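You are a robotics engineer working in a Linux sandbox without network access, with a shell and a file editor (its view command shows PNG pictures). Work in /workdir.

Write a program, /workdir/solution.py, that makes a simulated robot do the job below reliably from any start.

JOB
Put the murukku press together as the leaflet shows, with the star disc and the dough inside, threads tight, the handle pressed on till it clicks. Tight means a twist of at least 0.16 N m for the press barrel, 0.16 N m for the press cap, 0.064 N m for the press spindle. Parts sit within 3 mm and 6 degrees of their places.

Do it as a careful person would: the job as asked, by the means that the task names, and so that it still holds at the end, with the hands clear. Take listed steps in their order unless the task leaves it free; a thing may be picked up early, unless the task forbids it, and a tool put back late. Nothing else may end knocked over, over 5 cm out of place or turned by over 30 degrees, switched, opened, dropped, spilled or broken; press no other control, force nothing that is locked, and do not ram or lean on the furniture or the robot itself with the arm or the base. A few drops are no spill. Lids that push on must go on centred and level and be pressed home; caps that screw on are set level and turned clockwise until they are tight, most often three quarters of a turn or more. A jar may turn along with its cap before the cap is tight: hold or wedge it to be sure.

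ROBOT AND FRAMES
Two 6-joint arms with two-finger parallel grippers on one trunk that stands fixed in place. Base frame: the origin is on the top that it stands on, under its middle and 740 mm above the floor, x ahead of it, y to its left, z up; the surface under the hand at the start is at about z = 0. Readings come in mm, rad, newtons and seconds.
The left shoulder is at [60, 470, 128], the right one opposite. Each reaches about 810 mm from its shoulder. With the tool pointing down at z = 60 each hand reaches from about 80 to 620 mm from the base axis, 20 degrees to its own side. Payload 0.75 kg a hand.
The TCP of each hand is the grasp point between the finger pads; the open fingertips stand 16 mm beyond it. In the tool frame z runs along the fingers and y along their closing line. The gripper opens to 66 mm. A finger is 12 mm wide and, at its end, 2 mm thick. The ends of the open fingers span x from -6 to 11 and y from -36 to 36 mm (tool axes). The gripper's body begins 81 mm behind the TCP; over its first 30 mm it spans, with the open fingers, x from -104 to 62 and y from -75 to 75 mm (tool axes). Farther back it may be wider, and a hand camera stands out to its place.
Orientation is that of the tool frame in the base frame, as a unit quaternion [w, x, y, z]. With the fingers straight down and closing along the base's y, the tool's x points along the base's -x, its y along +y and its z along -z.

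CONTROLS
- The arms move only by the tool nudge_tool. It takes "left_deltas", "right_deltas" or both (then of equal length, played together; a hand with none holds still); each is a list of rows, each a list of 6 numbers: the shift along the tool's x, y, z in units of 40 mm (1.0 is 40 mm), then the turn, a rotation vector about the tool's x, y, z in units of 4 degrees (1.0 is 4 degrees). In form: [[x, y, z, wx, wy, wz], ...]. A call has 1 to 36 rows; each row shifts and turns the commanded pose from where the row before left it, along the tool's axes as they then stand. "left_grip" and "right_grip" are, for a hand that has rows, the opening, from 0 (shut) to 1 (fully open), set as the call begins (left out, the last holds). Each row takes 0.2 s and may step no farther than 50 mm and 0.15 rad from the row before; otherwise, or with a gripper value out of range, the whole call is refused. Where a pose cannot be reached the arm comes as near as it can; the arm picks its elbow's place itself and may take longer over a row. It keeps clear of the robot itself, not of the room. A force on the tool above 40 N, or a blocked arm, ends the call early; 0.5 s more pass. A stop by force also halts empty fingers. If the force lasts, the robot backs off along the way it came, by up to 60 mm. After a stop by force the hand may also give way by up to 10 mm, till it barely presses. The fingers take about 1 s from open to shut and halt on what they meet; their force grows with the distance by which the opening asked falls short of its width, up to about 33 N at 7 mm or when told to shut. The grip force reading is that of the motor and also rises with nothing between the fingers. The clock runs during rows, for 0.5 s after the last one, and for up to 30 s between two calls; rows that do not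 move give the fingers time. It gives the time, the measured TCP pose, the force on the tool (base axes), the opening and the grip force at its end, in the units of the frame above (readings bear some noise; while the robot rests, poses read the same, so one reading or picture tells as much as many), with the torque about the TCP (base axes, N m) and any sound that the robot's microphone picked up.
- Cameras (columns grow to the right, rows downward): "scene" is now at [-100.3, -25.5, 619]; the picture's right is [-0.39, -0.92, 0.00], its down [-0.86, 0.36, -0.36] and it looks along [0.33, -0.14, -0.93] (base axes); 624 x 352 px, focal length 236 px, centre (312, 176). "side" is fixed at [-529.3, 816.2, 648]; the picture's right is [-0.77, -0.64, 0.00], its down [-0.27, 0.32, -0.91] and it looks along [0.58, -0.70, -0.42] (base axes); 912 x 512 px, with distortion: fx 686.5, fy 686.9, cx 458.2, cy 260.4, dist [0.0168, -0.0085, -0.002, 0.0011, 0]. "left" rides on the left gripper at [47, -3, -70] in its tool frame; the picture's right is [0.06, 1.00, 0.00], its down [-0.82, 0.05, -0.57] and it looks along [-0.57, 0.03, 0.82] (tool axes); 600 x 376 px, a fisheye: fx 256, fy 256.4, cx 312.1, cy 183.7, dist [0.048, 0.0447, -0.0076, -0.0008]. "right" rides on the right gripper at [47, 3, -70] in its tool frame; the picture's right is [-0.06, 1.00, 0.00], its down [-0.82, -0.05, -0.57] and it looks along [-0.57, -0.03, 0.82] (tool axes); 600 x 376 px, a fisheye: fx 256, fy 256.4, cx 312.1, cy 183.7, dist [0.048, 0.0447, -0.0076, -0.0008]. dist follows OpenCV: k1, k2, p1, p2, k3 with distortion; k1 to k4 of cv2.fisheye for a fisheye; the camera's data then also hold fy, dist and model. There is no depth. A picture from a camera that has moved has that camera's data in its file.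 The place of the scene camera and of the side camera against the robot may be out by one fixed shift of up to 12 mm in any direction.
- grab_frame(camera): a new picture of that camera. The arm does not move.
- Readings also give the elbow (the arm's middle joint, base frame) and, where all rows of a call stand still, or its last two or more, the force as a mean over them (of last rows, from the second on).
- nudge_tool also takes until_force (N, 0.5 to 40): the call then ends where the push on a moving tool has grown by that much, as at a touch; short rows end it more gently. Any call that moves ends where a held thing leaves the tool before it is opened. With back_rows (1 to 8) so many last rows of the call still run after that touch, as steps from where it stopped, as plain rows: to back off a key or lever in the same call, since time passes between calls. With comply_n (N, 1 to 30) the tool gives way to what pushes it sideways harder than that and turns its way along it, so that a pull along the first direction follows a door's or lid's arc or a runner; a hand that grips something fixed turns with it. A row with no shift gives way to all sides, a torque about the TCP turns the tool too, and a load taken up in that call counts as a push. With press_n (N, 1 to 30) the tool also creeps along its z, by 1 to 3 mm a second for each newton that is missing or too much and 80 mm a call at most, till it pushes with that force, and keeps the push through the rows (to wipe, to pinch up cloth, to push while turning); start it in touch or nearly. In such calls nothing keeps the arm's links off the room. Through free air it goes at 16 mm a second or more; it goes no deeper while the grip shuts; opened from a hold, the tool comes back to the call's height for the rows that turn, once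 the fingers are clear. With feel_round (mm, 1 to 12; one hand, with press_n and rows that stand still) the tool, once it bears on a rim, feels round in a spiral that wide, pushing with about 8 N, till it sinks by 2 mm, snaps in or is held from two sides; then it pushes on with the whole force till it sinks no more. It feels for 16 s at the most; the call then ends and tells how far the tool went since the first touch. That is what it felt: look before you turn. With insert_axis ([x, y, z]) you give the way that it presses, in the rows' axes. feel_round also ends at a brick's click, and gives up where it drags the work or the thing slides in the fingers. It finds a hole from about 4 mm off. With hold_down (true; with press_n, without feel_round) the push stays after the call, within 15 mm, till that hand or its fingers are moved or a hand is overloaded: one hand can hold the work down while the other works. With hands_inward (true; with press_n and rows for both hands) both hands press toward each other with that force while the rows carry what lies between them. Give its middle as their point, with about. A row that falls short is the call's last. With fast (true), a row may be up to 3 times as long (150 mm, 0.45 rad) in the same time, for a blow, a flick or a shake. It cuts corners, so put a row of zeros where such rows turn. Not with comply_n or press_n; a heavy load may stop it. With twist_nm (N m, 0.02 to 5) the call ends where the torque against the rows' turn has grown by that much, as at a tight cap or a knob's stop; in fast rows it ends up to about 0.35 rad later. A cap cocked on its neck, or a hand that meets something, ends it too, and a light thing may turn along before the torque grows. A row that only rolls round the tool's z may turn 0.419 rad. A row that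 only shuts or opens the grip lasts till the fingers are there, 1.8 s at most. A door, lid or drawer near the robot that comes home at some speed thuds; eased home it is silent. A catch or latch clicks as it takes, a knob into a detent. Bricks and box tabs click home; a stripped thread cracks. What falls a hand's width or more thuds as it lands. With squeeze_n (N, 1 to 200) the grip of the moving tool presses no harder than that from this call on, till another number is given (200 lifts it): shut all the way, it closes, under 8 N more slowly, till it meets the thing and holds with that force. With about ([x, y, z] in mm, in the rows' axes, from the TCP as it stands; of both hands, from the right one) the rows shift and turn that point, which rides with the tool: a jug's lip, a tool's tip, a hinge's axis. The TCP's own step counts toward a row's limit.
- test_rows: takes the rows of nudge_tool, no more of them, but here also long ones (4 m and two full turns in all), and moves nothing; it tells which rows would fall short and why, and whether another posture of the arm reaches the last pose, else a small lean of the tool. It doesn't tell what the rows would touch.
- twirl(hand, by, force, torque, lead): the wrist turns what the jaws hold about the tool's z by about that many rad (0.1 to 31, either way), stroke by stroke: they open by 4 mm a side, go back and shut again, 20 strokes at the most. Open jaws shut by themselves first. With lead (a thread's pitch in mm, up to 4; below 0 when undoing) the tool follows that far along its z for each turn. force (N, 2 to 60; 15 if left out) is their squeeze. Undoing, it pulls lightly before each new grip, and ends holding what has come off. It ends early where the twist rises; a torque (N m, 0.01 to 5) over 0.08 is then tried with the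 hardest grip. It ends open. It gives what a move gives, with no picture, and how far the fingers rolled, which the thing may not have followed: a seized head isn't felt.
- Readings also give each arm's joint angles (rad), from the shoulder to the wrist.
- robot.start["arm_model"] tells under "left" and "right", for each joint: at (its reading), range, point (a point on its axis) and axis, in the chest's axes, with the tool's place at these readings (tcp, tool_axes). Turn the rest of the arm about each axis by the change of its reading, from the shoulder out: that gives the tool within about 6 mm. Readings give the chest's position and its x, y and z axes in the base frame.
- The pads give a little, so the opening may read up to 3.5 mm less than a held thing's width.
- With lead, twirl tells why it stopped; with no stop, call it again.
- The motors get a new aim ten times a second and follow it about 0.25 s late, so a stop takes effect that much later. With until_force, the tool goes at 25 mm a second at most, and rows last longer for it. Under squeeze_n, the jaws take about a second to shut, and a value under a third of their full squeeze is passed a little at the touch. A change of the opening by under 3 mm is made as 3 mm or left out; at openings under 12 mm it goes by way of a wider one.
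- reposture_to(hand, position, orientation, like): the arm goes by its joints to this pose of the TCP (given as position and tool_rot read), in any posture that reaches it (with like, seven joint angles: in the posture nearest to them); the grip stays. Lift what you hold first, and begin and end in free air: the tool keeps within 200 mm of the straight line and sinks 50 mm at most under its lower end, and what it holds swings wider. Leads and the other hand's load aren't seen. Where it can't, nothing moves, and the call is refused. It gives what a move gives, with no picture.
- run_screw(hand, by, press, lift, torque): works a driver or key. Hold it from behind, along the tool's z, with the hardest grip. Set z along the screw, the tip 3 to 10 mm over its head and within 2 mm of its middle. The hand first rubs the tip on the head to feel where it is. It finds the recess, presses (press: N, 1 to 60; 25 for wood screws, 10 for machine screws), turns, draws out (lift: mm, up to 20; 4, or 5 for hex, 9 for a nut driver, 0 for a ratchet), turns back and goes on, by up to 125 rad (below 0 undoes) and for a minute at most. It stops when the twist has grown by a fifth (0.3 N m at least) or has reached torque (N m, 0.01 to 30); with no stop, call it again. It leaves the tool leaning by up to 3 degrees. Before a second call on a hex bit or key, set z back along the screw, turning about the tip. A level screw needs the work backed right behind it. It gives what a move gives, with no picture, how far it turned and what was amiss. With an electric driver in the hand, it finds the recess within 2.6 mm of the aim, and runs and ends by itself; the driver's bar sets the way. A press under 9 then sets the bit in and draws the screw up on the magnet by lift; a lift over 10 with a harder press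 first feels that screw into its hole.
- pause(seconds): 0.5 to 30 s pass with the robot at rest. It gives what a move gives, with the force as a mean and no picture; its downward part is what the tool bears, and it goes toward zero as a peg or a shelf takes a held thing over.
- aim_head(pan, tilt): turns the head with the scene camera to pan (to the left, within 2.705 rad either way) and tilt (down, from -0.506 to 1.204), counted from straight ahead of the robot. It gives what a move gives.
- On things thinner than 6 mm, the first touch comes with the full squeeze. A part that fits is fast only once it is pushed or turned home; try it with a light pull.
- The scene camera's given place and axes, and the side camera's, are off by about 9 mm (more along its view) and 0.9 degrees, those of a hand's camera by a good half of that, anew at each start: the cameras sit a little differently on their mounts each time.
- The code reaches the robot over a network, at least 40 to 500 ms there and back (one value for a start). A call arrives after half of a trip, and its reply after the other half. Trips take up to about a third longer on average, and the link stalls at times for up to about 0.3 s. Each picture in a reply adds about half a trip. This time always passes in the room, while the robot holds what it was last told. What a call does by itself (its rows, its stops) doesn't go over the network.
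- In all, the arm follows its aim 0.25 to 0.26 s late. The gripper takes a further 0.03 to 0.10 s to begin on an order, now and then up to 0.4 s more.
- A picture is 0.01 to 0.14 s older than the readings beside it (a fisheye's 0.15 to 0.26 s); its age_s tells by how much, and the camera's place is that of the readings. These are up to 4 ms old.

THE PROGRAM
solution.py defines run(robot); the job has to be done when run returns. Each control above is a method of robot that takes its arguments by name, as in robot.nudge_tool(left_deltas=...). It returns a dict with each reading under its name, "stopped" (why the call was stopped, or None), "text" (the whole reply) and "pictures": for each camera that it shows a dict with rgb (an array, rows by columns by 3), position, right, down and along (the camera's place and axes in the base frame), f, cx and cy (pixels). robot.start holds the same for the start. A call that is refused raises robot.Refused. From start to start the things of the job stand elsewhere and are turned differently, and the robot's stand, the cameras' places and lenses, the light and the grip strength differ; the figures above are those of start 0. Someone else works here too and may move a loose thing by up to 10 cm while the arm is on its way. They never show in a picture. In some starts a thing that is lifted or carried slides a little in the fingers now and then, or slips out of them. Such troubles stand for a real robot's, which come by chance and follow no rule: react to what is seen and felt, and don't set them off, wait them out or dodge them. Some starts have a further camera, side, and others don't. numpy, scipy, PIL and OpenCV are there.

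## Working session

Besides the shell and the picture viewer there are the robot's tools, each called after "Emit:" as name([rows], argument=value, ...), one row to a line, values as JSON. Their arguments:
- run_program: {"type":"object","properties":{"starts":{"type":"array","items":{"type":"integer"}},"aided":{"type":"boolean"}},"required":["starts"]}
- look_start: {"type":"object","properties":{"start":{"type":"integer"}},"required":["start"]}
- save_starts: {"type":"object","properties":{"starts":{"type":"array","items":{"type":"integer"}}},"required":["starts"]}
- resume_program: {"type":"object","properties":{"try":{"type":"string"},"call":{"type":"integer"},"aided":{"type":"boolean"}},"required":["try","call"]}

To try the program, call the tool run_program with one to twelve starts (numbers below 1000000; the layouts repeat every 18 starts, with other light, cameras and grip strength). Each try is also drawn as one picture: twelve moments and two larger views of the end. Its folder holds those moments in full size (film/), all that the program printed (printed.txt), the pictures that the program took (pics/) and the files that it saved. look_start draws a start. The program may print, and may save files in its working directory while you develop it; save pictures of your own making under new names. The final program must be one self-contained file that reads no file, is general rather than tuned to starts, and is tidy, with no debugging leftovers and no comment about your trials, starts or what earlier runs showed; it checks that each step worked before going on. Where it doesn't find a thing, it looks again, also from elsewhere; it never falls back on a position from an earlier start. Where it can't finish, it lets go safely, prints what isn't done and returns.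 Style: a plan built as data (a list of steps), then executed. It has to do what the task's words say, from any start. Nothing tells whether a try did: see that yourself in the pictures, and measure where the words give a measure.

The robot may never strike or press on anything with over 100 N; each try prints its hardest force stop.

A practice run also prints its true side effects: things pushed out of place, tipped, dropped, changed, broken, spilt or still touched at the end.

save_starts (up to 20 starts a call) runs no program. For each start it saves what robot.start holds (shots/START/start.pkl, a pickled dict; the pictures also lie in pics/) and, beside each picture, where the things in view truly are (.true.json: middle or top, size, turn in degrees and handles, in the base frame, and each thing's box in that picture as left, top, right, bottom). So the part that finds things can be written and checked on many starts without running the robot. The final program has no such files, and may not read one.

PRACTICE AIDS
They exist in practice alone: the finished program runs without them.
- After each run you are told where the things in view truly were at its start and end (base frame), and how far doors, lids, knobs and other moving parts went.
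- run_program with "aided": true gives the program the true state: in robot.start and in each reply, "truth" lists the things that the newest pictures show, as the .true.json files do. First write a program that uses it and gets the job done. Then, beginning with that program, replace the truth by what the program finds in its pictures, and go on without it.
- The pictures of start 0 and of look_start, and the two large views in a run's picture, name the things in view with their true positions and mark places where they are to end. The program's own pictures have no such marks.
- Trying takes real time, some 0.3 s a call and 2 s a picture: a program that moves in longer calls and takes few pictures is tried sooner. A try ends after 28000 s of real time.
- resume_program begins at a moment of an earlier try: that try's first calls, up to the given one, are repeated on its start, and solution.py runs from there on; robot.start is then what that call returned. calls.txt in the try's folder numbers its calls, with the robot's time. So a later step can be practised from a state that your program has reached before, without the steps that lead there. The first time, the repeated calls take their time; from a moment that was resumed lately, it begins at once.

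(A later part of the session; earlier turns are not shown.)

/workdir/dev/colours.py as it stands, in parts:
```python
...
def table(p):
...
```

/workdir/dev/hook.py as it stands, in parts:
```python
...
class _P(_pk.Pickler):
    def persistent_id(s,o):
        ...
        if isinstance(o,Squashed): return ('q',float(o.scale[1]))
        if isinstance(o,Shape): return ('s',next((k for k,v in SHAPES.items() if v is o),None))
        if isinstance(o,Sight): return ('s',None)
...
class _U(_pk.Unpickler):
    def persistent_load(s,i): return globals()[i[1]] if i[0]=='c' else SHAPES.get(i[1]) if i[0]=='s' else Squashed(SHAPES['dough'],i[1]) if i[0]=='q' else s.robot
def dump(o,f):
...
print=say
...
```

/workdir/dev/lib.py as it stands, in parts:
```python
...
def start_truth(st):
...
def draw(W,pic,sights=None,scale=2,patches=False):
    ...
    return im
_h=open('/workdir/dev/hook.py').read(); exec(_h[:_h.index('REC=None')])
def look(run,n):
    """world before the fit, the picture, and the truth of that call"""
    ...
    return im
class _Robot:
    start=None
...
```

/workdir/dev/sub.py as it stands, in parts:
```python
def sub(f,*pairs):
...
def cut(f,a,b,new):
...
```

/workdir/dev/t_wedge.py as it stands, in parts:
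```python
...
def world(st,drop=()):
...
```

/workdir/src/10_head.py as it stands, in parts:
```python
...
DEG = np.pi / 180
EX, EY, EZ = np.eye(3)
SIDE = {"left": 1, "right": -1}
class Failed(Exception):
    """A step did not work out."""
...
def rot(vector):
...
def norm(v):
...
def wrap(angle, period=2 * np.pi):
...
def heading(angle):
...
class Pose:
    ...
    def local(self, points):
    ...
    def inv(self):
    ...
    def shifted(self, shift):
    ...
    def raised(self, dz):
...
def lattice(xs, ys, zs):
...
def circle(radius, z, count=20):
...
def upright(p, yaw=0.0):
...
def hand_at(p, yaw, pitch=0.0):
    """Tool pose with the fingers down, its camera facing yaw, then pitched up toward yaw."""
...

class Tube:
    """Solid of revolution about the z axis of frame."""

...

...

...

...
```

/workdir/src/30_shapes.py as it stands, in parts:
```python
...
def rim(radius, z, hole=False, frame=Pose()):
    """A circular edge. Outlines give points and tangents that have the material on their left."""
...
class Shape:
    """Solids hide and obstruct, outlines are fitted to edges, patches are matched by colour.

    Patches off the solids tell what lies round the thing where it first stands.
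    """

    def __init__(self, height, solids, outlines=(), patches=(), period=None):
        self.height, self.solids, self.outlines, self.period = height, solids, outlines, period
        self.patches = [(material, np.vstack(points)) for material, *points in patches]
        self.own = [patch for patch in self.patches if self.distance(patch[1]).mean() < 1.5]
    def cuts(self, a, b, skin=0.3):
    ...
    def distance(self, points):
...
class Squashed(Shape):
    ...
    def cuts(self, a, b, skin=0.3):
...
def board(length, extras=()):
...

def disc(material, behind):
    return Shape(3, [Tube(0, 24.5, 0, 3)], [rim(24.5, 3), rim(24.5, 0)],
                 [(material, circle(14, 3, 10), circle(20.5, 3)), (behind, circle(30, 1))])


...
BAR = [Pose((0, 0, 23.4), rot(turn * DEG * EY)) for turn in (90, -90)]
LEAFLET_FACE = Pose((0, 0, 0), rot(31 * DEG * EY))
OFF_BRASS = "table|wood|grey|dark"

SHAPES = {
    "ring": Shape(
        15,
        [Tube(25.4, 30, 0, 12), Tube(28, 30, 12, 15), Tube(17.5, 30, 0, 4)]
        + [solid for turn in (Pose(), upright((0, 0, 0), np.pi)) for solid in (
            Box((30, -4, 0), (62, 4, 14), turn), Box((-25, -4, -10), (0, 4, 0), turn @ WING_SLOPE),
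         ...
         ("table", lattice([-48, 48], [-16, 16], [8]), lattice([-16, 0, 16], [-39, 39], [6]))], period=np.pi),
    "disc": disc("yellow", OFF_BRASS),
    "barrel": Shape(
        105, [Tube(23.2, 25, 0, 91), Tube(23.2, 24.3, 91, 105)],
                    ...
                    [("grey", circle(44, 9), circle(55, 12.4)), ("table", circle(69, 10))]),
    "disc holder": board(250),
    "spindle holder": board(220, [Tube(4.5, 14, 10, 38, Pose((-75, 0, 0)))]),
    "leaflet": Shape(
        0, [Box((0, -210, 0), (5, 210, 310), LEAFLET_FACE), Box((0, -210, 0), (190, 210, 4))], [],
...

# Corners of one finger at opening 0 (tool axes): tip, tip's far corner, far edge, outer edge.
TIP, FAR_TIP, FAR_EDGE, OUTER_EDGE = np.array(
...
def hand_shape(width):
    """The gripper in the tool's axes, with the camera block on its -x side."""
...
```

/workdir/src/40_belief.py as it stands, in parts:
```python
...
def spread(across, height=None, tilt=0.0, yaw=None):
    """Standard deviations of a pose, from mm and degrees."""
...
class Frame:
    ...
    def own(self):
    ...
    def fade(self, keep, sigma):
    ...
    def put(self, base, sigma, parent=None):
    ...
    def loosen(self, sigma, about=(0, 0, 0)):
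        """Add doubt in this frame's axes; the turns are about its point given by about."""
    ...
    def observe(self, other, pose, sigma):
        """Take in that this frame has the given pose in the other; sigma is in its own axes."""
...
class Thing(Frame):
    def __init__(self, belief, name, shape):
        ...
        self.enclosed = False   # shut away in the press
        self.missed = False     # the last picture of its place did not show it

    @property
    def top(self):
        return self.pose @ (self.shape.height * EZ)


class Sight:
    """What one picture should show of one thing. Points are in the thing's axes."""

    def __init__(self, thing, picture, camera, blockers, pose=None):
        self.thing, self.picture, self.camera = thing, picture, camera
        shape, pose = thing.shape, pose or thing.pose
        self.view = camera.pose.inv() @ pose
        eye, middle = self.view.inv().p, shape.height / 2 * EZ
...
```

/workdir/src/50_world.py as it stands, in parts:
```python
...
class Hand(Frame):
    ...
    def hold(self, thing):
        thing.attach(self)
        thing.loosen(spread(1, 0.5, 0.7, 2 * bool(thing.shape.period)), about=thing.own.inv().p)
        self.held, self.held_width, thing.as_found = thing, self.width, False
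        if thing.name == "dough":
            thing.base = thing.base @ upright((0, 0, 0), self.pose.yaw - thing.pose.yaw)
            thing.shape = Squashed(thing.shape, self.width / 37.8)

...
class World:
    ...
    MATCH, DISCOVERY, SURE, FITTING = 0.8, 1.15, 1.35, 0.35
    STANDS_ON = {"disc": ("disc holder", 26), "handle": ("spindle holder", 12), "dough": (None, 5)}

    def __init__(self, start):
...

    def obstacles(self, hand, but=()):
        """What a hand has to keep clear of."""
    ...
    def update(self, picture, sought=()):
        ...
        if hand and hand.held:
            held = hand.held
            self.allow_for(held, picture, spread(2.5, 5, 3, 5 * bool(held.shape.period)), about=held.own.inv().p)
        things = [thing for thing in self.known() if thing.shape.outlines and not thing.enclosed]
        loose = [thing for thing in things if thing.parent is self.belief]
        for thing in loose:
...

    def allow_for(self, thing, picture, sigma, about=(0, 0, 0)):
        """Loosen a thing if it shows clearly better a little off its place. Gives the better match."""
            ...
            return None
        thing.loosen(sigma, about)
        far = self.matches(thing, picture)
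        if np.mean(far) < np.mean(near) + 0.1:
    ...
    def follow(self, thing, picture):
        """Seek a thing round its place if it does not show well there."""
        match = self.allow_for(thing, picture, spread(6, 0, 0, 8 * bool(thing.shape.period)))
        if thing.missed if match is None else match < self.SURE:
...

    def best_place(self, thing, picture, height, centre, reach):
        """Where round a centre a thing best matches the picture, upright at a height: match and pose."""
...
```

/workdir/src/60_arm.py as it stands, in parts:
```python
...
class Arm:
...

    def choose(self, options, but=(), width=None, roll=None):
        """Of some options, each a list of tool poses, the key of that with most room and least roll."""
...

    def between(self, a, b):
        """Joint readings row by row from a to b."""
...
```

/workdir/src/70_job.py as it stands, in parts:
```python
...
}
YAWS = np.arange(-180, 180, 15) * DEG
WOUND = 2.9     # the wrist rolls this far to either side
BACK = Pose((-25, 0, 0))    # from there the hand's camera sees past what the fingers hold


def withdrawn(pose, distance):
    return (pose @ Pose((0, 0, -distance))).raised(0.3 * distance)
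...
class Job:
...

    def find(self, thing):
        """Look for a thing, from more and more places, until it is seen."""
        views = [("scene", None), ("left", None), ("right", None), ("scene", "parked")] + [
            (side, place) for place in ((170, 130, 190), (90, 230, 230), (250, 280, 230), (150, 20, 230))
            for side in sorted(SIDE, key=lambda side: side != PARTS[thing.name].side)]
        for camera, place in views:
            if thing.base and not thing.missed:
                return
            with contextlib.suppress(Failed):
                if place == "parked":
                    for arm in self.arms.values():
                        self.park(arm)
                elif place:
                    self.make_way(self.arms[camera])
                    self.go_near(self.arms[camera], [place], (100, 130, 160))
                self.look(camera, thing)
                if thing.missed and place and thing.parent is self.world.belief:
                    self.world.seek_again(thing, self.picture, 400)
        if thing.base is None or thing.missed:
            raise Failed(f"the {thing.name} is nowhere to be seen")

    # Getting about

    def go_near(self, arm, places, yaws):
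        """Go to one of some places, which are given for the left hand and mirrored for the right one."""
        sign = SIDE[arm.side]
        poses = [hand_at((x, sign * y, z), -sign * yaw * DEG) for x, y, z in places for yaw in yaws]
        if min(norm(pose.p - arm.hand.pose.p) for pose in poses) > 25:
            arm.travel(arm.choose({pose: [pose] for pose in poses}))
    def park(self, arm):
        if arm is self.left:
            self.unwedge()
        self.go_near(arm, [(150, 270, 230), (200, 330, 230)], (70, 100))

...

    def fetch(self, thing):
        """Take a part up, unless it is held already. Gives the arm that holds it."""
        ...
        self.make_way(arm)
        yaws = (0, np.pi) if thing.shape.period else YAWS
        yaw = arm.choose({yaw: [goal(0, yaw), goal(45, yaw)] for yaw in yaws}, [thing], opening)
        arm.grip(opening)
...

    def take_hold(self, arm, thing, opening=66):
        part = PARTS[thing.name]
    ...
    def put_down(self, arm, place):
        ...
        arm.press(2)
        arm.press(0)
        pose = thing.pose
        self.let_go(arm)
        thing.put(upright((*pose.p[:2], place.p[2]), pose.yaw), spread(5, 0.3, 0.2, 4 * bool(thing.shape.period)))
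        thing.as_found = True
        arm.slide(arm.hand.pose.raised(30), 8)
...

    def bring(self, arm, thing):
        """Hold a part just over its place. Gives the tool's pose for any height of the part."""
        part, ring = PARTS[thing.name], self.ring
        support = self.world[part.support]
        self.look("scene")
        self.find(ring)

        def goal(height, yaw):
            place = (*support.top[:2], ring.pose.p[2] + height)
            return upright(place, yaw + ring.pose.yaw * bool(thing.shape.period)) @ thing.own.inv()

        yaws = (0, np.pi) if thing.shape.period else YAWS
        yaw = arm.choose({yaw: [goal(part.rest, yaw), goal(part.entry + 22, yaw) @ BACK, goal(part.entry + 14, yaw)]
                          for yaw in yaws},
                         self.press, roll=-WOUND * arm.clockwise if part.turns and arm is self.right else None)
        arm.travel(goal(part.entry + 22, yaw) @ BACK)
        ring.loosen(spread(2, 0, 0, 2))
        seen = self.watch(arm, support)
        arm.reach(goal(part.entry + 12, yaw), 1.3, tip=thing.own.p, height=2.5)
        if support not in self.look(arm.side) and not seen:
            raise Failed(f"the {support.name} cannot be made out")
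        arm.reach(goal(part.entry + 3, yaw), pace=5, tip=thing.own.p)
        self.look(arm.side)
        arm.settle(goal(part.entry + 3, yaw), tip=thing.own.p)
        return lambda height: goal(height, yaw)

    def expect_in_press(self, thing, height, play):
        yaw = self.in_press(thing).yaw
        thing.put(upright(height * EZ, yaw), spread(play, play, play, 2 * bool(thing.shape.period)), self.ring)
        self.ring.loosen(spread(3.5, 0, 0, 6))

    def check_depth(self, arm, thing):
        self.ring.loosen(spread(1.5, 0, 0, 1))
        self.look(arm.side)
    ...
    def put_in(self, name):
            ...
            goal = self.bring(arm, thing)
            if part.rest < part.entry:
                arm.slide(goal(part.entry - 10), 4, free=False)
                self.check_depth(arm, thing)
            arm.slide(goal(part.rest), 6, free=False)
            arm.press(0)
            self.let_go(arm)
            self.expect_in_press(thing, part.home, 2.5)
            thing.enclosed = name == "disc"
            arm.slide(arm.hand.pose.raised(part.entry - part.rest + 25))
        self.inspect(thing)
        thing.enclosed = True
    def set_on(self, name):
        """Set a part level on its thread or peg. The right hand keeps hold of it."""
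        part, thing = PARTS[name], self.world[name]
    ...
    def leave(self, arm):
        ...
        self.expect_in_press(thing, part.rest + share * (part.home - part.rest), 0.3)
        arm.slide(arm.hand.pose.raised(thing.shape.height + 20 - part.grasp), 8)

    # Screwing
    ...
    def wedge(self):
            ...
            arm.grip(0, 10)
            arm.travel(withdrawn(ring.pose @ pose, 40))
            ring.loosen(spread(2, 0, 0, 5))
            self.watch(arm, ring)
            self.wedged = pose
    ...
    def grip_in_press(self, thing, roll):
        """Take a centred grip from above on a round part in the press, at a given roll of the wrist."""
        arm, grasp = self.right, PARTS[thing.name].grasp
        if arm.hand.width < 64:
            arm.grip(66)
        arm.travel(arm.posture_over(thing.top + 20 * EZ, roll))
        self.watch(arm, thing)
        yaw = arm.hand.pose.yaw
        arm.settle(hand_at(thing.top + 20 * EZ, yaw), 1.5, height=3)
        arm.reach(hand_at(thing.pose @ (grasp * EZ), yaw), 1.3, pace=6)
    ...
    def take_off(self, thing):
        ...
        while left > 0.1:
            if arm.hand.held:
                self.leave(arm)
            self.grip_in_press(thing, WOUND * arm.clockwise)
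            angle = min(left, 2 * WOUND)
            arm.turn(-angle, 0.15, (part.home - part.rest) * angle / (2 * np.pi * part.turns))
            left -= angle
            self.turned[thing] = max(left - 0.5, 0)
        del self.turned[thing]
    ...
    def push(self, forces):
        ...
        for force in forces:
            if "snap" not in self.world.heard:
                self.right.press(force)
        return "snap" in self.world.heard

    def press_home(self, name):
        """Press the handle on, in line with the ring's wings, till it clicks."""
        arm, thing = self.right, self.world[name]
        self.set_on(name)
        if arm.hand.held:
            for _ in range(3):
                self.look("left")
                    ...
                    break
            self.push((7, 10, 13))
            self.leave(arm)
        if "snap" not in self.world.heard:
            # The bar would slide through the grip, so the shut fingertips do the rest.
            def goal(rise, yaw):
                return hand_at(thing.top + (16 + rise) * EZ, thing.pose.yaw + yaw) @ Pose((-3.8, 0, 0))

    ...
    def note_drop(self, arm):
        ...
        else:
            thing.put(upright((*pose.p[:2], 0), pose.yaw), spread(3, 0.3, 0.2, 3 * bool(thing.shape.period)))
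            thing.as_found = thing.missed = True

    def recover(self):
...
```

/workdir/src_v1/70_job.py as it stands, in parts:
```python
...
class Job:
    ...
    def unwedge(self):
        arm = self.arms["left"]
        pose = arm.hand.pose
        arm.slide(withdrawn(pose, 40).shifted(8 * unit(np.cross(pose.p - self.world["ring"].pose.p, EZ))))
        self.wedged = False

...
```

```bash
cd /workdir && cat > /tmp/a.py <<'E'
exec(open('/workdir/dev/lib.py').read())
for st in range(18):
    T=start_truth(st); print(st,[ (T[h].local(T[n].p)).round(0).tolist() for h,n in (('disc holder','disc'),('spindle holder','handle'),('spindle holder','spindle')) if h in T and n in T],end='; ')
ims=[]
W,p=look('024_start13',66); W.update(p); cam=W.camera(p).pose; H=W['disc holder'].pose
im=draw(W,p,[],3)
for X in (circle(12,26,30),circle(12,10,30),circle(24.5,29,60)+(83,0,0),circle(24.5,29,60)-(83,0,0)):
    for u in p.project(cam.local(H@X)): cv2.circle(im,tuple(np.round((u+.5)*3-.5).astype(int)),1,(0,255,0),-1)
ims.append(im[:700,400:1200])
W,p=look('024_start0',491); W.update(p); cam=W.camera(p).pose; H=W['spindle holder'].pose
im=draw(W,p,[],5)
for X in (circle(3,20,10)+(40,0,0),circle(14,38,30)-(75,0,0)):
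    for u in p.project(cam.local(H@X)): cv2.circle(im,tuple(np.round((u+.5)*5-.5).astype(int)),1,(0,255,0),-1)
ims.append(im[:700,100:900])
cv2.imwrite('/workdir/v/a.png',np.hstack(ims))
E
python3 /tmp/a.py
```

```text
0 [[0.0, 0.0, 26.0], [40.0, 0.0, 12.0], [-75.0, 0.0, 12.0]]; 1 [[0.0, 0.0, 26.0], [41.0, -0.0, 12.0], [-75.0, -0.0, 12.0]]; 2 [[0.0, 0.0, 26.0], [40.0, -0.0, 12.0], [-75.0, 1.0, 12.0]]; 3 [[40.0, 0.0, 12.0], [-75.0, 1.0, 12.0]]; 4 [[0.0, 0.0, 26.0], [40.0, 0.0, 12.0], [-75.0, 1.0, 12.0]]; 5 [[40.0, 0.0, 12.0], [-75.0, 0.0, 12.0]]; 6 [[0.0, 0.0, 26.0], [40.0, 1.0, 12.0], [-75.0, 1.0, 12.0]]; 7 [[40.0, 1.0, 12.0], [-75.0, -0.0, 12.0]]; 8 [[0.0, 0.0, 26.0], [40.0, 0.0, 12.0], [-75.0, -1.0, 12.0]]; 9 [[0.0, 0.0, 26.0], [40.0, -0.0, 12.0], [-75.0, 1.0, 12.0]]; 10 [[40.0, 0.0, 12.0], [-76.0, -1.0, 12.0]]; 11 [[0.0, 0.0, 26.0], [40.0, -1.0, 12.0], [-75.0, 0.0, 12.0]]; 12 [[0.0, 0.0, 26.0], [40.0, -1.0, 12.0], [-74.0, -0.0, 12.0]]; 13 [[40.0, 0.0, 12.0], [-75.0, 0.0, 12.0]]; 14 [[0.0, 0.0, 26.0], [40.0, -0.0, 12.0], [-75.0, 1.0, 12.0]]; 15 []; 16 [[0.0, 0.0, 26.0], [41.0, -0.0, 12.0], [-75.0, 1.0, 12.0]]; 17 [[40.0, 0.0, 12.0], [-75.0, 1.0, 12.0]]; 
```

View /workdir/v/a.png

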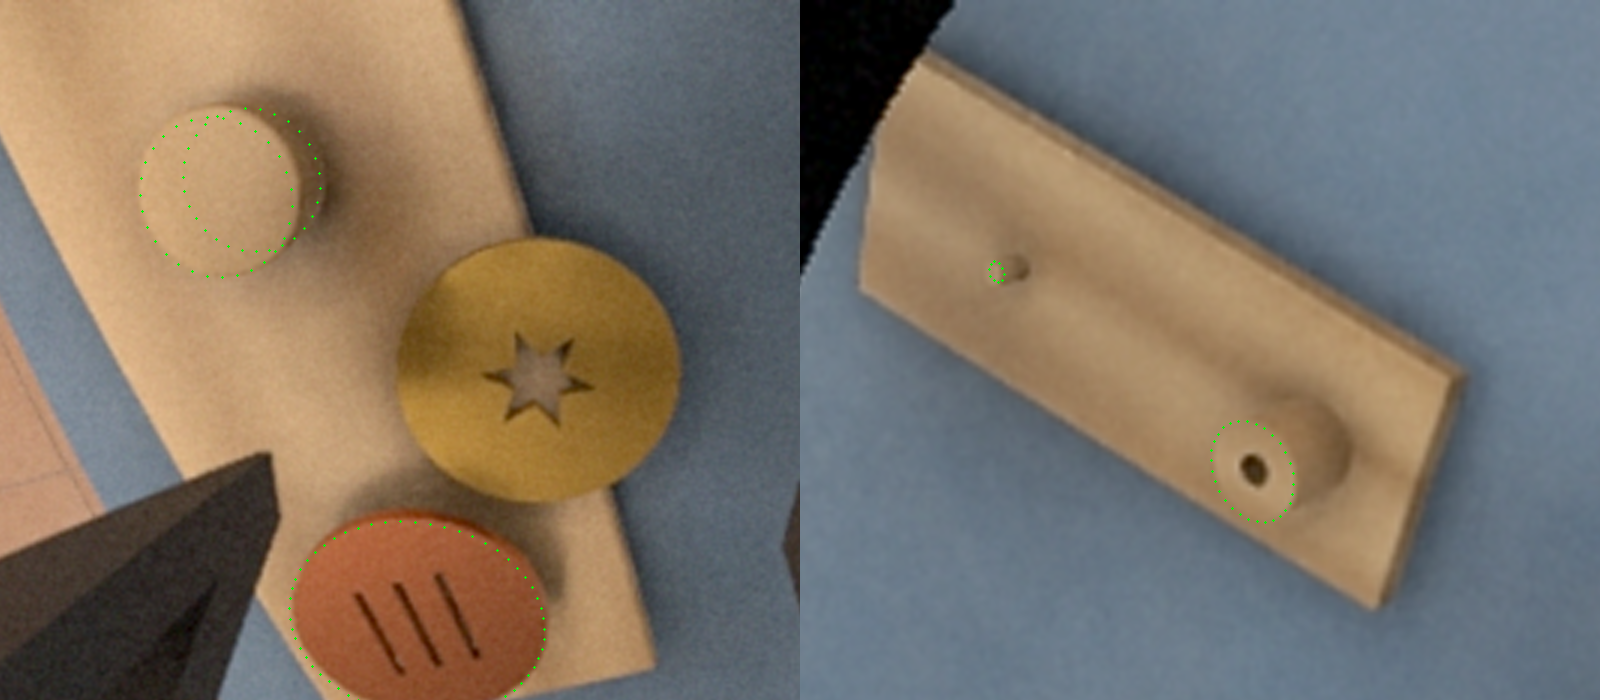

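```bash
cd /workdir && cp -r src src_v2 && cat > /tmp/e.py <<'E'
exec(open('/workdir/dev/sub.py').read())
sub('src/10_head.py',('''class Tube:
''','''def levelled(pose):
    """The tool pose nearest to this one that has both fingertips at one height."""
    fingers = pose.R[:, 2]
    return hand_at(pose.p, pose.yaw, np.arctan2(fingers @ heading(pose.yaw), -fingers[2]))


class Tube:
'''))
sub('src/30_shapes.py',
('''    Patches off the solids tell what lies round the thing where it first stands.
    """

    def __init__(self, height, solids, outlines=(), patches=(), period=None):
        self.height, self.solids, self.outlines, self.period = height, solids, outlines, period
''','''    Patches off the solids tell what lies round the thing where it rests, which is in the pose
    given by rest, turned about the vertical. It looks the same again after a turn by period.
    """

    def __init__(self, height, solids, outlines=(), patches=(), period=None, rest=Pose()):
        self.height, self.solids, self.outlines, self.period, self.rest = height, solids, outlines, period, rest
'''),
('''def disc(material, behind):
    return Shape(3, [Tube(0, 24.5, 0, 3)], [rim(24.5, 3), rim(24.5, 0)],
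                 [(material, circle(14, 3, 10), circle(20.5, 3)), (behind, circle(30, 1))])
''','''def toppled(name, rest, patches):
    shape = SHAPES[name]
    return Shape(shape.height, shape.solids, shape.outlines, patches, 2 * np.pi, rest)


def crest(radius, zs):
    """Points on the -x side of a cylinder."""
    return np.array([z * EZ - radius * heading(angle) for z in zs for angle in (-0.6, 0, 0.6)])
'''),
('''    "disc": disc("yellow", OFF_BRASS),
''','''    "disc": Shape(
        3, [Tube(0, 24.5, 0, 3)], [rim(24.5, 3), rim(24.5, 0)],
        [("yellow", circle(14, 3, 10), circle(20.5, 3)), ("table|wood|grey|dark", circle(30, 1))]),
'''),
('OFF_BRASS = "table|wood|grey|dark"\n',''),
('''    "disc holder": board(250),
    "spindle holder": board(220, [Tube(4.5, 14, 10, 38, Pose((-75, 0, 0)))]),
''','''    "disc holder": board(250, [Tube(0, 12, 10, 26, Pose((x, 0, 0))) for x in (-83, 0, 83)]
                         + [Tube(0, 24.5, 26, 28.5, Pose((x, 0, 0))) for x in (-83, 83)]),
    "spindle holder": board(220, [Tube(4.5, 14, -2, 26, SOCKET), Tube(0, 3.5, 10, 22, Pose((40, 0, 0)))]),
'''),
('LEAFLET_FACE = Pose(','SOCKET = Pose((-75, 0, 12))\nLEAFLET_FACE = Pose('),
('''# Corners of one finger''','''TOPPLED = {
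    "dough": toppled("dough", Pose((-35, 0, 18.7), rot(90 * DEG * EY)), [
        ("dough", crest(19.1, [10, 22, 35, 48, 60])), ("bright", crest(21, [15, 35, 55])),
        ("cool", lattice([0], [-27, 27], [10, 35, 60]), lattice([-4], [-8, 8], [-12, 82]))]),
    "spindle": toppled("spindle", Pose((-60, 0, 4), rot(84.6 * DEG * EY)), [
        ("grey", crest(4.3, np.linspace(6, 66, 6))), ("grey", crest(11.1, [75, 80, 85])),
        ("table|wood", lattice([0], [-9, 9], np.linspace(6, 62, 5))),
        ("table|wood", lattice([0], [-17, 17], [76, 84]), lattice([0], [-10, 10], [97]))]),
    "handle": toppled("handle", Pose((0, 20, 8.8), rot(90 * DEG * EX)), [
        ("brown", lattice(np.linspace(-48, 48, 9), [8.9], [21, 26])), ("brass", lattice([-4, 0, 4], [9.2], [3, 7, 10])),
        ("table|wood|grey", lattice([-44, -28, 28, 44], [0], [8, 39]), lattice([-63, 63], [0], [21, 26]))]),
}

# Corners of one finger'''))
sub('src/40_belief.py',
('''        self.missed = False     # the last picture of its place did not show it
''','''        self.missed = False     # the last picture of its place did not show it
        self.fallen = False     # it may lie anyhow
'''),
('''        return self.pose @ (self.shape.height * EZ)
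''','''        return self.pose @ (self.shape.height * EZ)

    def unsettle(self, across, turn=0):
        """Add the doubt that it may have been pushed along the table."""
        self.fade(1, spread(across, 0, 0, turn * bool(self.shape.period)))
'''),
('''    def __init__(self, thing, picture, camera, blockers, pose=None):
        self.thing, self.picture, self.camera = thing, picture, camera
        shape, pose = thing.shape, pose or thing.pose
''','''    def __init__(self, thing, picture, camera, blockers, shape=None, pose=None):
        self.thing, self.picture, self.camera = thing, picture, camera
        shape, pose = shape or thing.shape, pose or thing.pose
'''))
sub('src/50_world.py',
('''        thing.loosen(spread(1, 0.5, 0.7, 2 * bool(thing.shape.period)), about=thing.own.inv().p)
        self.held, self.held_width, thing.as_found = thing, self.width, False
        if thing.name == "dough":
            thing.base = thing.base @ upright((0, 0, 0), self.pose.yaw - thing.pose.yaw)
''','''        thing.loosen(spread(1, 0.5, 0.7, 2 * bool(thing.shape.period)), about=thing.own.inv().p)
        self.held, self.held_width, thing.as_found, thing.fallen = thing, self.width, False, False
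        if thing.name == "dough":
            thing.base = thing.base @ upright((0, 0, 0), wrap(thing.own.inv().yaw, np.pi))
'''),
('''    STANDS_ON = {"disc": ("disc holder", 26), "handle": ("spindle holder", 12), "dough": (None, 5)}
''','''    SUPPORTS = "saucer", "disc holder", "spindle holder"
    STANDS_ON = {"disc": ("disc holder", 26, 100), "handle": ("spindle holder", 12, 50), "dough": (None, 5, 480)}
'''),
('''    def obstacles(self, hand, but=()):''','''    def ground(self, points):
        """Height of the table, or of the saucer or holder, under each of some points."""
        heights = np.zeros(len(points))
        for name, height in itertools.product(self.SUPPORTS, (5, 10, 26)):
            support = self[name]
            if support.base:
                under = support.pose.local(points) * (1, 1, 0) + (height - 1) * EZ
                heights[support.shape.distance(under) < 0] = height
        return heights

    def obstacles(self, hand, but=()):'''),
('''            held = hand.held
            self.allow_for(held, picture, spread(2.5, 5, 3, 5 * bool(held.shape.period)), about=held.own.inv().p)
''','''            held = hand.held
            sigma = spread(2.5, 5, 3, 5 * bool(held.shape.period))
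            self.allow_for(held, picture, lambda: held.loosen(sigma, about=held.own.inv().p))
'''),
('def allow_for(self, thing, picture, sigma, about=(0, 0, 0)):','def allow_for(self, thing, picture, loosen):'),
('        thing.loosen(sigma, about)\n','        loosen()\n'),
('self.allow_for(thing, picture, spread(6, 0, 0, 8 * bool(thing.shape.period)))','self.allow_for(thing, picture, lambda: thing.unsettle(6, 8))'))
cut('src/50_world.py','    def best_place(',None,'''    def likely_poses(self, thing, shape, picture, spots):
        """The few poses, resting on some of the spots, whose colours match the picture best."""
        eye, leaflet = self.camera(picture).pose, self["leaflet"]
        spots = spots[picture.over_table(picture.project(eye.local(spots)))]
        if leaflet.base:
            # What shows against the leaflet may be one of its drawings.
            behind = 2 * (spots + shape.rest @ (shape.height / 2 * EZ)) - eye.p
            spots = spots[~leaflet.shape.cuts(leaflet.pose.local(behind), leaflet.pose.local(eye.p)[None])]
        if shape.period:
            yaws = np.arange(-90, 90 if shape.rest.tilt == 0 else 270, 7.5) * DEG
        else:
            yaws = [thing.pose.yaw if thing.base else 0.0]
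        candidates = []
        for yaw in yaws:
            left, merit, turn = spots, np.zeros(len(spots)), upright((0, 0, 0), yaw) @ shape.rest
            for material, points in shape.patches if thing.as_found else shape.own:
                pixels = picture.project(eye.local(left)[:, None] + (turn @ points[::1 + len(points) // 9]) @ eye.R)
                merit = merit + np.log(0.1 + picture.sample(picture.material(material), pixels).mean(1))
                keep = np.argsort(-merit)[:max(300, (merit > merit.max(initial=-9) - 0.9).sum())]
                left, merit = left[keep], merit[keep]
            candidates += [(m, turn.shifted(p)) for m, p in zip(merit[:150], left)]
        poses = []
        for _, pose in sorted(candidates, key=lambda candidate: -candidate[0]):
            if len(poses) < 6 and all(norm(pose.p - other.p) > 20 for other in poses):
                poses.append(pose)
        return poses

    def discover(self, thing, picture, centre, reach, height=None, least=0):
        """Seek a thing round a centre, at a given height or on whatever is there. Tells if it was found."""
        camera, group, standing = self.camera(picture), self.group(thing), SHAPES[thing.name]
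        blockers = self.blockers(picture, but=group)
        pitch = 6 if norm(standing.patches[0][1]).max() > 80 else 3
        spots = lattice(*[np.arange(c - reach, c + reach, pitch) for c in centre[:2]], [height or 0])
        spots = spots[norm(spots[:, :2] - centre[:2]) < reach]
        if height is None and thing.name not in self.SUPPORTS:
            spots[:, 2] = self.ground(spots)
        for other, at in () if height else blockers:
            spots = spots[other.distance(at.local(spots + 3 * EZ)) > -1]
        if thing.name == "spindle":
            candidates = [(standing, self["spindle holder"].pose @ SOCKET)]
        else:
            candidates = [(standing, pose) for pose in self.likely_poses(thing, standing, picture, spots)]
        if thing.fallen and thing.name in TOPPLED:
            lying = TOPPLED[thing.name]
            candidates += [(lying, pose) for pose in self.likely_poses(thing, lying, picture, spots)]
        best = max(least, self.DISCOVERY if standing.outlines else 0.5), None, None
        for shape, pose in candidates:
            contents = [(member.shape, pose @ member.own) for member in group[1:]]
            sight = Sight(thing, picture, camera, blockers + contents, shape, pose)
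            if sight.coverage > 0.3 and sight.patches:
                sigma = spread(4, 4, 6) if thing.fallen else spread(5, 1, 0.3, 6 * bool(shape.period))
                step, match = sight.search(np.diag(sigma ** 2))
                if match > best[0]:
                    found = pose @ Pose().moved(step)
                    best = match, shape, found if thing.fallen else upright((*found.p[:2], pose.p[2]), found.yaw)
        _, shape, pose = best
        if shape is None:
            return False
        if thing.base and shape.period == np.pi:
            pose = pose @ upright((0, 0, 0), np.pi * round((thing.pose.yaw - pose.yaw) / np.pi))
        play = (5, 5) if thing.fallen else (3, 0.2) if height is None and pose.p[2] > 0 else (0.3, 0.2)
        thing.shape = shape
        thing.put(pose, spread(40, *play, 10 * bool(shape.period)))
        thing.observe(camera, camera.pose.inv() @ pose, spread(4, 4, 6) if thing.fallen else spread(4, 50, 30, 3))
        return True

    def seek_again(self, thing, picture, reach=130, least=0):
        """Seek a thing round the place where it was last; a new place counts if its outlines fit there."""
        belief = self.belief
        state = thing.shape, thing.base, belief.x.copy(), belief.P.copy()
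        if self.discover(thing, picture, thing.pose.p, reach, least=least):
            moved = thing.shape, thing.base, belief.x.copy(), belief.P.copy()
            shown = [member for member in self.group(thing) if not member.enclosed]
            if self.fit(picture, shown, self.blockers(picture)):
                state = moved
                for member in shown:
                    member.missed = False
        thing.shape, thing.base, belief.x, belief.P = state

    def take_stock(self, picture):
        """Seek all things that have not been found yet."""
        for name in ("leaflet", "disc holder", "spindle holder", "ring", "cap", "piston", "barrel", "dough",
                     "saucer", "disc", "handle"):
            support, height, reach = self.STANDS_ON.get(name, (None, 0, 480))
            if self[name].base is None and (support is None or self[support].base):
                self.discover(self[name], picture, self[support].pose.p if support else (180, 0), reach, height)
        holder, handle, spindle = self["spindle holder"], self["handle"], self["spindle"]
        if spindle.base is None and handle.base:
            # The spindle is too thin to be found from afar; its socket lies opposite the handle.
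            if holder.pose.local(handle.pose.p)[0] < 0:
                holder.base = holder.base @ upright((0, 0, 0), np.pi)
            spindle.put(SOCKET, spread(1.5, 0.5, 0.7, 0), holder)
''')
cut('src/60_arm.py','    def choose(self','    def between','''    def choose(self, options, but=(), width=None, roll=None, penalty=lambda key: 0):
        """Of some options, each a list of tool poses, the key of that with most room and least roll."""
        obstacles, best, chosen = self.world.obstacles(self.hand, but), np.inf, None
        for key in sorted(options, key=penalty):
            if penalty(key) > best:
                break
            postures = [self.posture_for(pose) for pose in options[key]]
            if all(angles is not None for angles in postures):
                gaps = np.min([self.gaps(angles, obstacles, width) for angles in postures], axis=0)
                rolled = postures[0][5]
                cost = penalty(key) + (np.maximum(25 - gaps, 0) ** 2).sum() / 12 + 3 * abs(postures[0][3]) + (
                    2 * abs(rolled) + abs(rolled - self.links.read[5]) if roll is None else 3 * abs(rolled - roll))
                if gaps[0] > -2 and gaps[1:].min() > 0.5 and cost < best:
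                    best, chosen = cost, key
        if chosen is None:
            raise Failed(f"no room for the {self.side} hand")
        return chosen

    def has_room(self, pose, room):
        angles = self.posture_for(pose)
        return angles is not None and self.gaps(angles, self.world.obstacles(self.hand)).min() > room

''')
sub('src/70_job.py',
('''YAWS = np.arange''','''# A part on its side is taken at this height on its axis, with the fingers at one of these angles to it.
TOPPLED_GRASPS = {"dough": (56, (45, 60)), "spindle": (80, (45, 60)), "handle": (6, (72, 90))}
YAWS = np.arange'''),
('''def withdrawn(pose, distance):''','''def headings(thing):
    return (0, np.pi) if SHAPES[thing.name].period else YAWS


def square(grasp):
    """Whether a tool pose in a part's axes points straight along the part."""
    return grasp.tilt > 165 * DEG


def withdrawn(pose, distance):'''),
('''            arm.travel(withdrawn(ring.pose @ pose, 40))
            ring.loosen(spread(2, 0, 0, 5))
''','''            arm.travel(withdrawn(ring.pose @ pose, 40))
            ring.unsettle(2, 5)
'''),
('ring.loosen(spread(2, 0, 0, 2))','ring.unsettle(2, 2)'),
('self.ring.loosen(spread(3.5, 0, 0, 6))','self.ring.unsettle(3.5, 6)'),
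('self.ring.loosen(spread(1.5, 0, 0, 1))','self.ring.unsettle(1.5, 1)'),
('''        yaws = (0, np.pi) if thing.shape.period else YAWS
        yaw = arm.choose({yaw: [goal(0, yaw), goal(lift, yaw)] for yaw in yaws}, under)''',
'''        yaw = arm.choose({yaw: [goal(0, yaw), goal(lift, yaw)] for yaw in headings(thing)}, under)'''))
cut('src/70_job.py','    def find(self, thing):','    # Getting about','''    def find(self, thing):
        """Look for a thing, from more and more places, until it is seen."""
        sides = sorted(SIDE, key=lambda side: side != PARTS[thing.name].side)
        views = [("scene", None, None)]
        if thing.base:
            x, y, _ = thing.pose.p
            views += [(side, (x, SIDE[side] * y, 160), yaws) for side in sides
                      for yaws in ((30, 60, 90), (-150, -120, -90))]
        views += [(side, place, (100, 130, 160)) for side in sides
                  for place in ((170, 130, 190), (90, 230, 230), (250, 280, 230), (150, 20, 230))]
        views.insert(3, ("scene", "parked", None))
        for camera, place, yaws in views:
            if thing.base and not thing.missed:
                return
            with contextlib.suppress(Failed):
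                if place == "parked":
                    for arm in self.arms.values():
                        self.park(arm)
                elif place:
                    self.make_way(self.arms[camera])
                    self.go_near(self.arms[camera], [place], yaws, 0)
                self.look(camera, thing)
                if thing.missed and place and thing.parent is self.world.belief:
                    self.world.seek_again(thing, self.picture, 400)
        if thing.base is None or thing.missed:
            raise Failed(f"the {thing.name} is nowhere to be seen")

''')
sub('src/70_job.py',('def go_near(self, arm, places, yaws):','def go_near(self, arm, places, yaws, within=25):'),
('for pose in poses) > 25:','for pose in poses) > within:'))
cut('src/70_job.py','    def fetch(self, thing):','    def take_hold','''    def grasps(self, thing):
        """The tool poses, in a part's axes, that it can be taken with."""
        if thing.shape.rest.tilt == 0:
            return [hand_at(PARTS[thing.name].grasp * EZ, yaw, pitch * DEG)
                    for yaw in headings(thing) for pitch in (0, 25, -25)]
        height, angles = TOPPLED_GRASPS[thing.name]
        down = np.arctan2(*-thing.shape.rest.R[2, 1::-1])
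        return [hand_at(height * EZ, down + turn, sign * angle * DEG) @ PAD.inv()
                for angle in angles for turn, sign in ((0, 1), (np.pi, -1))]

    def over_ground(self, pose, opening):
        """How far a tool has to draw back for its fingertips to clear the ground."""
        tips = pose @ lattice([-5, 11], np.outer([1, -1], [opening / 2 - 8, opening / 2, opening / 2 + 6]).ravel(), [16])
        return max((self.world.ground(tips) + 1 - tips[:, 2]).max() / max(-pose.R[2, 2], 0.1), 0)

    def choose_grasp(self, thing, opening):
        """The arm that can best take a part, and a function for its pose at any distance from the grasp."""
        def goal(grasp, distance):
            pose = levelled(thing.pose @ grasp)
            return pose @ Pose((0, 0, -distance - self.over_ground(pose, opening)))

        def penalty(grasp):
            pose = thing.pose @ grasp
            return 25 * (not square(grasp)) + 150 * abs(pose.R[2, 1]) + 2 * self.over_ground(pose, opening)

        part, most = PARTS[thing.name], 8 if thing.name == "disc" else 15
        options = {grasp: [goal(grasp, 0), goal(grasp, 45), goal(grasp, 0).raised(part.lift + 15)]
                   for grasp in self.grasps(thing) if self.over_ground(levelled(thing.pose @ grasp), opening) < most}
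        for arm in sorted(self.arms.values(), key=lambda arm: arm.side != part.side):
            if any(arm.posture_for(poses[2]) is not None for poses in options.values()):
                self.make_way(arm)
                with contextlib.suppress(Failed):
                    return arm, functools.partial(goal, arm.choose(options, [thing], opening, penalty=penalty))
        raise Failed(f"neither hand can get at the {thing.name}")

    def fetch(self, thing):
        """Take a part up, unless it is held already. Gives the arm that holds it."""
        for arm in self.arms.values():
            if arm.hand.held is thing:
                return arm
        self.look("scene")
        self.find(thing)
        part, opening = PARTS[thing.name], min(PARTS[thing.name].width + 26, 66)
        arm, goal = self.choose_grasp(thing, opening)
        arm.grip(opening)
        if goal(0).p[2] < 80 and arm.has_room(goal(150 - goal(0).p[2]), 15):
            arm.travel(goal(150 - goal(0).p[2]))
            self.watch(arm, thing)
        arm.travel(goal(45))
        thing.unsettle(4, 3)
        seen = self.watch(arm, thing)
        arm.reach(goal(22), 1.5, height=3)
        thing.unsettle(1)
        if not (self.watch(arm, thing) or seen):
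            thing.missed = True
            raise Failed(f"the {thing.name} cannot be made out")
        flat = thing.name == "disc" and thing.pose.p[2] < self.world.ground(circle(30, 0) + thing.pose.p).max() + 6
        arm.reach(goal(3 * flat), pace=8)
        thing.unsettle(1)
        self.watch(arm, thing)
        arm.settle(goal(3 * flat))
        if flat:
            arm.slide(goal(-2), 3, free=False)
            arm.press(1)
        self.origins[thing] = thing.pose
        self.take_hold(arm, thing, opening)
        clear = arm.hand.pose.raised(CARRIED)
        arm.slide(clear if arm.has_room(clear, 12) else arm.hand.pose.raised(part.lift), 10)
        self.look(arm.side)
        return arm

''')
sub('src/70_job.py',('''BACK = Pose((-25, 0, 0))    # from there the hand's camera sees past what the fingers hold
''','''CARRIED = 60    # lifted so far, a part clears all the low things on the table
BACK = Pose((-25, 0, 0))    # from there the hand's camera sees past what the fingers hold
PAD = Pose((3.8, 0, 0))     # the middle of the fingers' width
'''),('@ Pose((-3.8, 0, 0))','@ PAD.inv()'))
cut('src/70_job.py','    def bring(self','    def expect_in_press','''    def bring(self, arm, thing):
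        """Hold a part just over its place. Gives the tool's pose for any height of the part."""
        part, ring = PARTS[thing.name], self.ring
        support, long = self.world[part.support], thing.name == "handle"
        self.look("scene")
        self.find(ring)

        def goal(height, yaw):
            return upright((*support.top[:2], ring.pose.p[2] + height), yaw + ring.pose.yaw * long) @ thing.own.inv()

        def lookout(yaw):
            pose = goal(part.entry + 22, yaw)
            return pose @ BACK @ Pose((0, 28 * long, 0)) if square(thing.own) else pose

        yaw = arm.choose({yaw: [goal(part.rest, yaw), lookout(yaw), goal(part.entry + 14, yaw)] for yaw in YAWS},
                         self.press, penalty=lambda yaw: 100 * (long and abs(wrap(yaw, np.pi)) > DEG),
                         roll=-WOUND * arm.clockwise if part.turns and self.can_turn(arm) else None)
        arm.travel(lookout(yaw))
        ring.unsettle(2, 2)
        seen = self.watch(arm, support)
        arm.reach(goal(part.entry + 12, yaw), 1.3, tip=thing.own.p, height=2.5)
        if support not in self.look(arm.side) and not seen:
            raise Failed(f"the {support.name} cannot be made out")
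        arm.reach(goal(part.entry + 3, yaw), pace=5, tip=thing.own.p)
        self.look(arm.side)
        arm.settle(goal(part.entry + 3, yaw), tip=thing.own.p)
        return lambda height: goal(height, yaw)

    def can_turn(self, arm):
        """Whether an arm can turn what it holds by rolling its wrist."""
        return arm is self.right and arm.hand.held.own.tilt > 172 * DEG

''')
sub('src/70_job.py',('''            if part.rest < part.entry:
                arm.slide(goal(part.entry - 10), 4, free=False)
                self.check_depth(arm, thing)
            arm.slide(goal(part.rest), 6, free=False)
            arm.press(0)
            self.let_go(arm)
            self.expect_in_press(thing, part.home, 2.5)
            thing.enclosed = name == "disc"
            arm.slide(arm.hand.pose.raised(part.entry - part.rest + 25))
''','''            height = part.rest
            if not square(thing.own):
                fingers = thing.own.local(hand_shape(0).surface)
                height = self.world[part.support].shape.height + PARTS[part.support].home + 2
                height -= fingers[norm(fingers[:, :2]) < 40, 2].min()
            if part.inside < part.entry:
                arm.slide(goal(part.entry - 10), 4, free=False)
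                self.check_depth(arm, thing)
            arm.slide(goal(height), 6, free=False)
            arm.press(0)
            self.let_go(arm)
            self.expect_in_press(thing, part.home, 2.5)
            thing.enclosed = name == "disc"
            arm.slide(arm.hand.pose.raised(max(part.entry - height, 0) + 25))
'''),
('''"""Set a part level on its thread or peg. The right hand keeps hold of it."""''','''"""Set a part level on its thread or peg. A hand that can turn it keeps hold of it."""'''),
('''            if arm is self.left:
                self.leave(arm)
''','''            if not self.can_turn(arm):
                self.leave(arm)
'''),
('''        arm.press(0)
        thing = self.let_go(arm, 66)
        part = PARTS[thing.name]
''','''        arm.press(0)
        thing = arm.hand.held
        part, slanting = PARTS[thing.name], not square(thing.own)
        self.let_go(arm, None if slanting else 66)
'''),
('''        arm.slide(arm.hand.pose.raised(thing.shape.height + 20 - part.grasp), 8)
''','''        pose = arm.hand.pose
        arm.slide(pose @ Pose((0, 0, -50)) if slanting else pose.raised(thing.shape.height + 20 - part.grasp), 8)
'''),
('''        """Take a centred grip from above on a round part in the press, at a given roll of the wrist."""
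        arm, grasp = self.right, PARTS[thing.name].grasp
        if arm.hand.width < 64:
            arm.grip(66)
        arm.travel(arm.posture_over(thing.top + 20 * EZ, roll))
        self.watch(arm, thing)
        yaw = arm.hand.pose.yaw
''','''        """Take a centred grip from above on a part in the press, at about a given roll of the wrist."""
        arm, grasp = self.right, PARTS[thing.name].grasp

        def along(yaw):
            return yaw + wrap(thing.pose.yaw - yaw, np.pi) * bool(thing.shape.period)

        if arm.hand.width < 64:
            arm.grip(66)
        angles = arm.posture_over(thing.top + 20 * EZ, roll)
        if angles is not None:
            yaw = arm.pose_at(angles).yaw
            angles[5] -= (along(yaw) - yaw) * arm.clockwise
        arm.travel(angles)
        self.watch(arm, thing)
        yaw = along(arm.hand.pose.yaw)
'''),
('''        if arm.hand.held:
            for _ in range(3):
                self.look("left")
                skew = wrap(self.in_press(thing).yaw, np.pi)
                if abs(skew) > 2 * DEG and "snap" not in self.world.heard:
                    arm.turn(skew, 0.02)
''','''        if "snap" not in self.world.heard:
            self.wedge()
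            if arm.hand.held is None:
                self.grip_in_press(thing, 0)
            for _ in range(3):
                self.look("left")
                skew = wrap(self.in_press(thing).yaw, np.pi)
                if abs(skew) > 2 * DEG and "snap" not in self.world.heard:
                    arm.turn(skew, max(abs(skew) / 8, 0.02))
'''),
('''            self.push((7, 10, 13))
            self.leave(arm)
''','''            self.push((7, 10, 13))
        if arm.hand.held:
            self.leave(arm)
'''),
('''            thing.put(upright((*pose.p[:2], 0), pose.yaw), spread(3, 0.3, 0.2, 3 * bool(thing.shape.period)))
            thing.as_found = thing.missed = True
''','''            place = upright((*pose.p[:2], self.world.ground(pose.p[None])[0]), pose.yaw)
            thing.put(place, spread(6, 6, 3, 6 * bool(thing.shape.period)))
            thing.as_found = thing.missed = thing.fallen = True
        arm.grip(66)
'''))
sub('dev/hook.py',("        if isinstance(o,Shape): return ('s',next","        if isinstance(o,Shape) and o in TOPPLED.values(): return ('t',next(k for k,v in TOPPLED.items() if v is o))\n        if isinstance(o,Shape): return ('s',next"),
("if i[0]=='q' else s.robot","if i[0]=='q' else TOPPLED[i[1]] if i[0]=='t' else s.robot"))
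E
python3 /tmp/e.py; sed -i 's/^class _Robot:/Thing.fallen=False\nclass _Robot:/' dev/lib.py; cat dev/t_wedge.py | head -20; cat dev/mkworlds.py
```

```text
exec(open('/workdir/dev/lib.py').read())
LAY=pickle.load(open('/workdir/dev/layouts.pkl','rb'))
S=pickle.load(open('/workdir/shots/0/start.pkl','rb'))
class Rb: start=S
def world(st,drop=()):
    job=Job(Rb()); W=job.world
    T=start_truth(st)
    for n,(p,R) in LAY[st].items():
        if n in drop: continue
        W[n].put(T[n] if n in T and n!='leaflet' and 'holder' not in n else Pose(p+T['ring'].p-LAY[st]['ring'][0],R),spread(1))
    return job
def swept(width):
    return Shape(0,[Tube(0,norm(np.maximum(abs(b.low),abs(b.high))[:2]),-b.high[2],-b.low[2]) for b in hand_shape(width).solids])
def wedge_poses(job,arm,height):
    W=job.world; ring=W['ring']; rated=[]
    obstacles=W.obstacles(arm.hand,('ring','disc','barrel'))
    obstacles=obstacles[:-3]+obstacles[-2:]+[(swept(62),upright(ring.pose.p+height*EZ))]
    fingers=Shape(0,hand_shape(0).solids[:6]); face=lattice(np.linspace(36,62,8),[-4],[2,8,14,20])
    for wing,yaw,lean,roll in itertools.product((0,np.pi),np.arange(135,196,15)*DEG,np.array([44,48])*DEG,np.array([-90,90])*DEG):
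        R=hand_at((0,0,0),yaw,lean).R@rot(roll*EZ)
exec(open('/workdir/dev/lib.py').read())
import pickle
out={}
for st in range(18):
    S=pickle.load(open(f'/workdir/shots/{st}/start.pkl','rb'))
    W=World(S); pic=W.develop('scene',S['pictures']['scene']); W.take_stock(pic); W.fit(pic)
    out[st]={t.name:(t.pose.p,t.pose.R) for t in W.known()}
    r=W['ring'].pose
    print(st,'ring',r.p[:2].round(),round(r.yaw/DEG),' '.join(f"{n[:4]}{'H' if 'holder' in n else ''}{(W[n].pose.p-r.p)[:2].round().astype(int)}" for n in ('piston','cap','spindle','spindle holder','barrel','saucer','disc holder','leaflet')))
pickle.dump(out,open('/workdir/dev/layouts.pkl','wb'))
print(W.hands['left'].links.limits, W.hands['left'].links.points)
```

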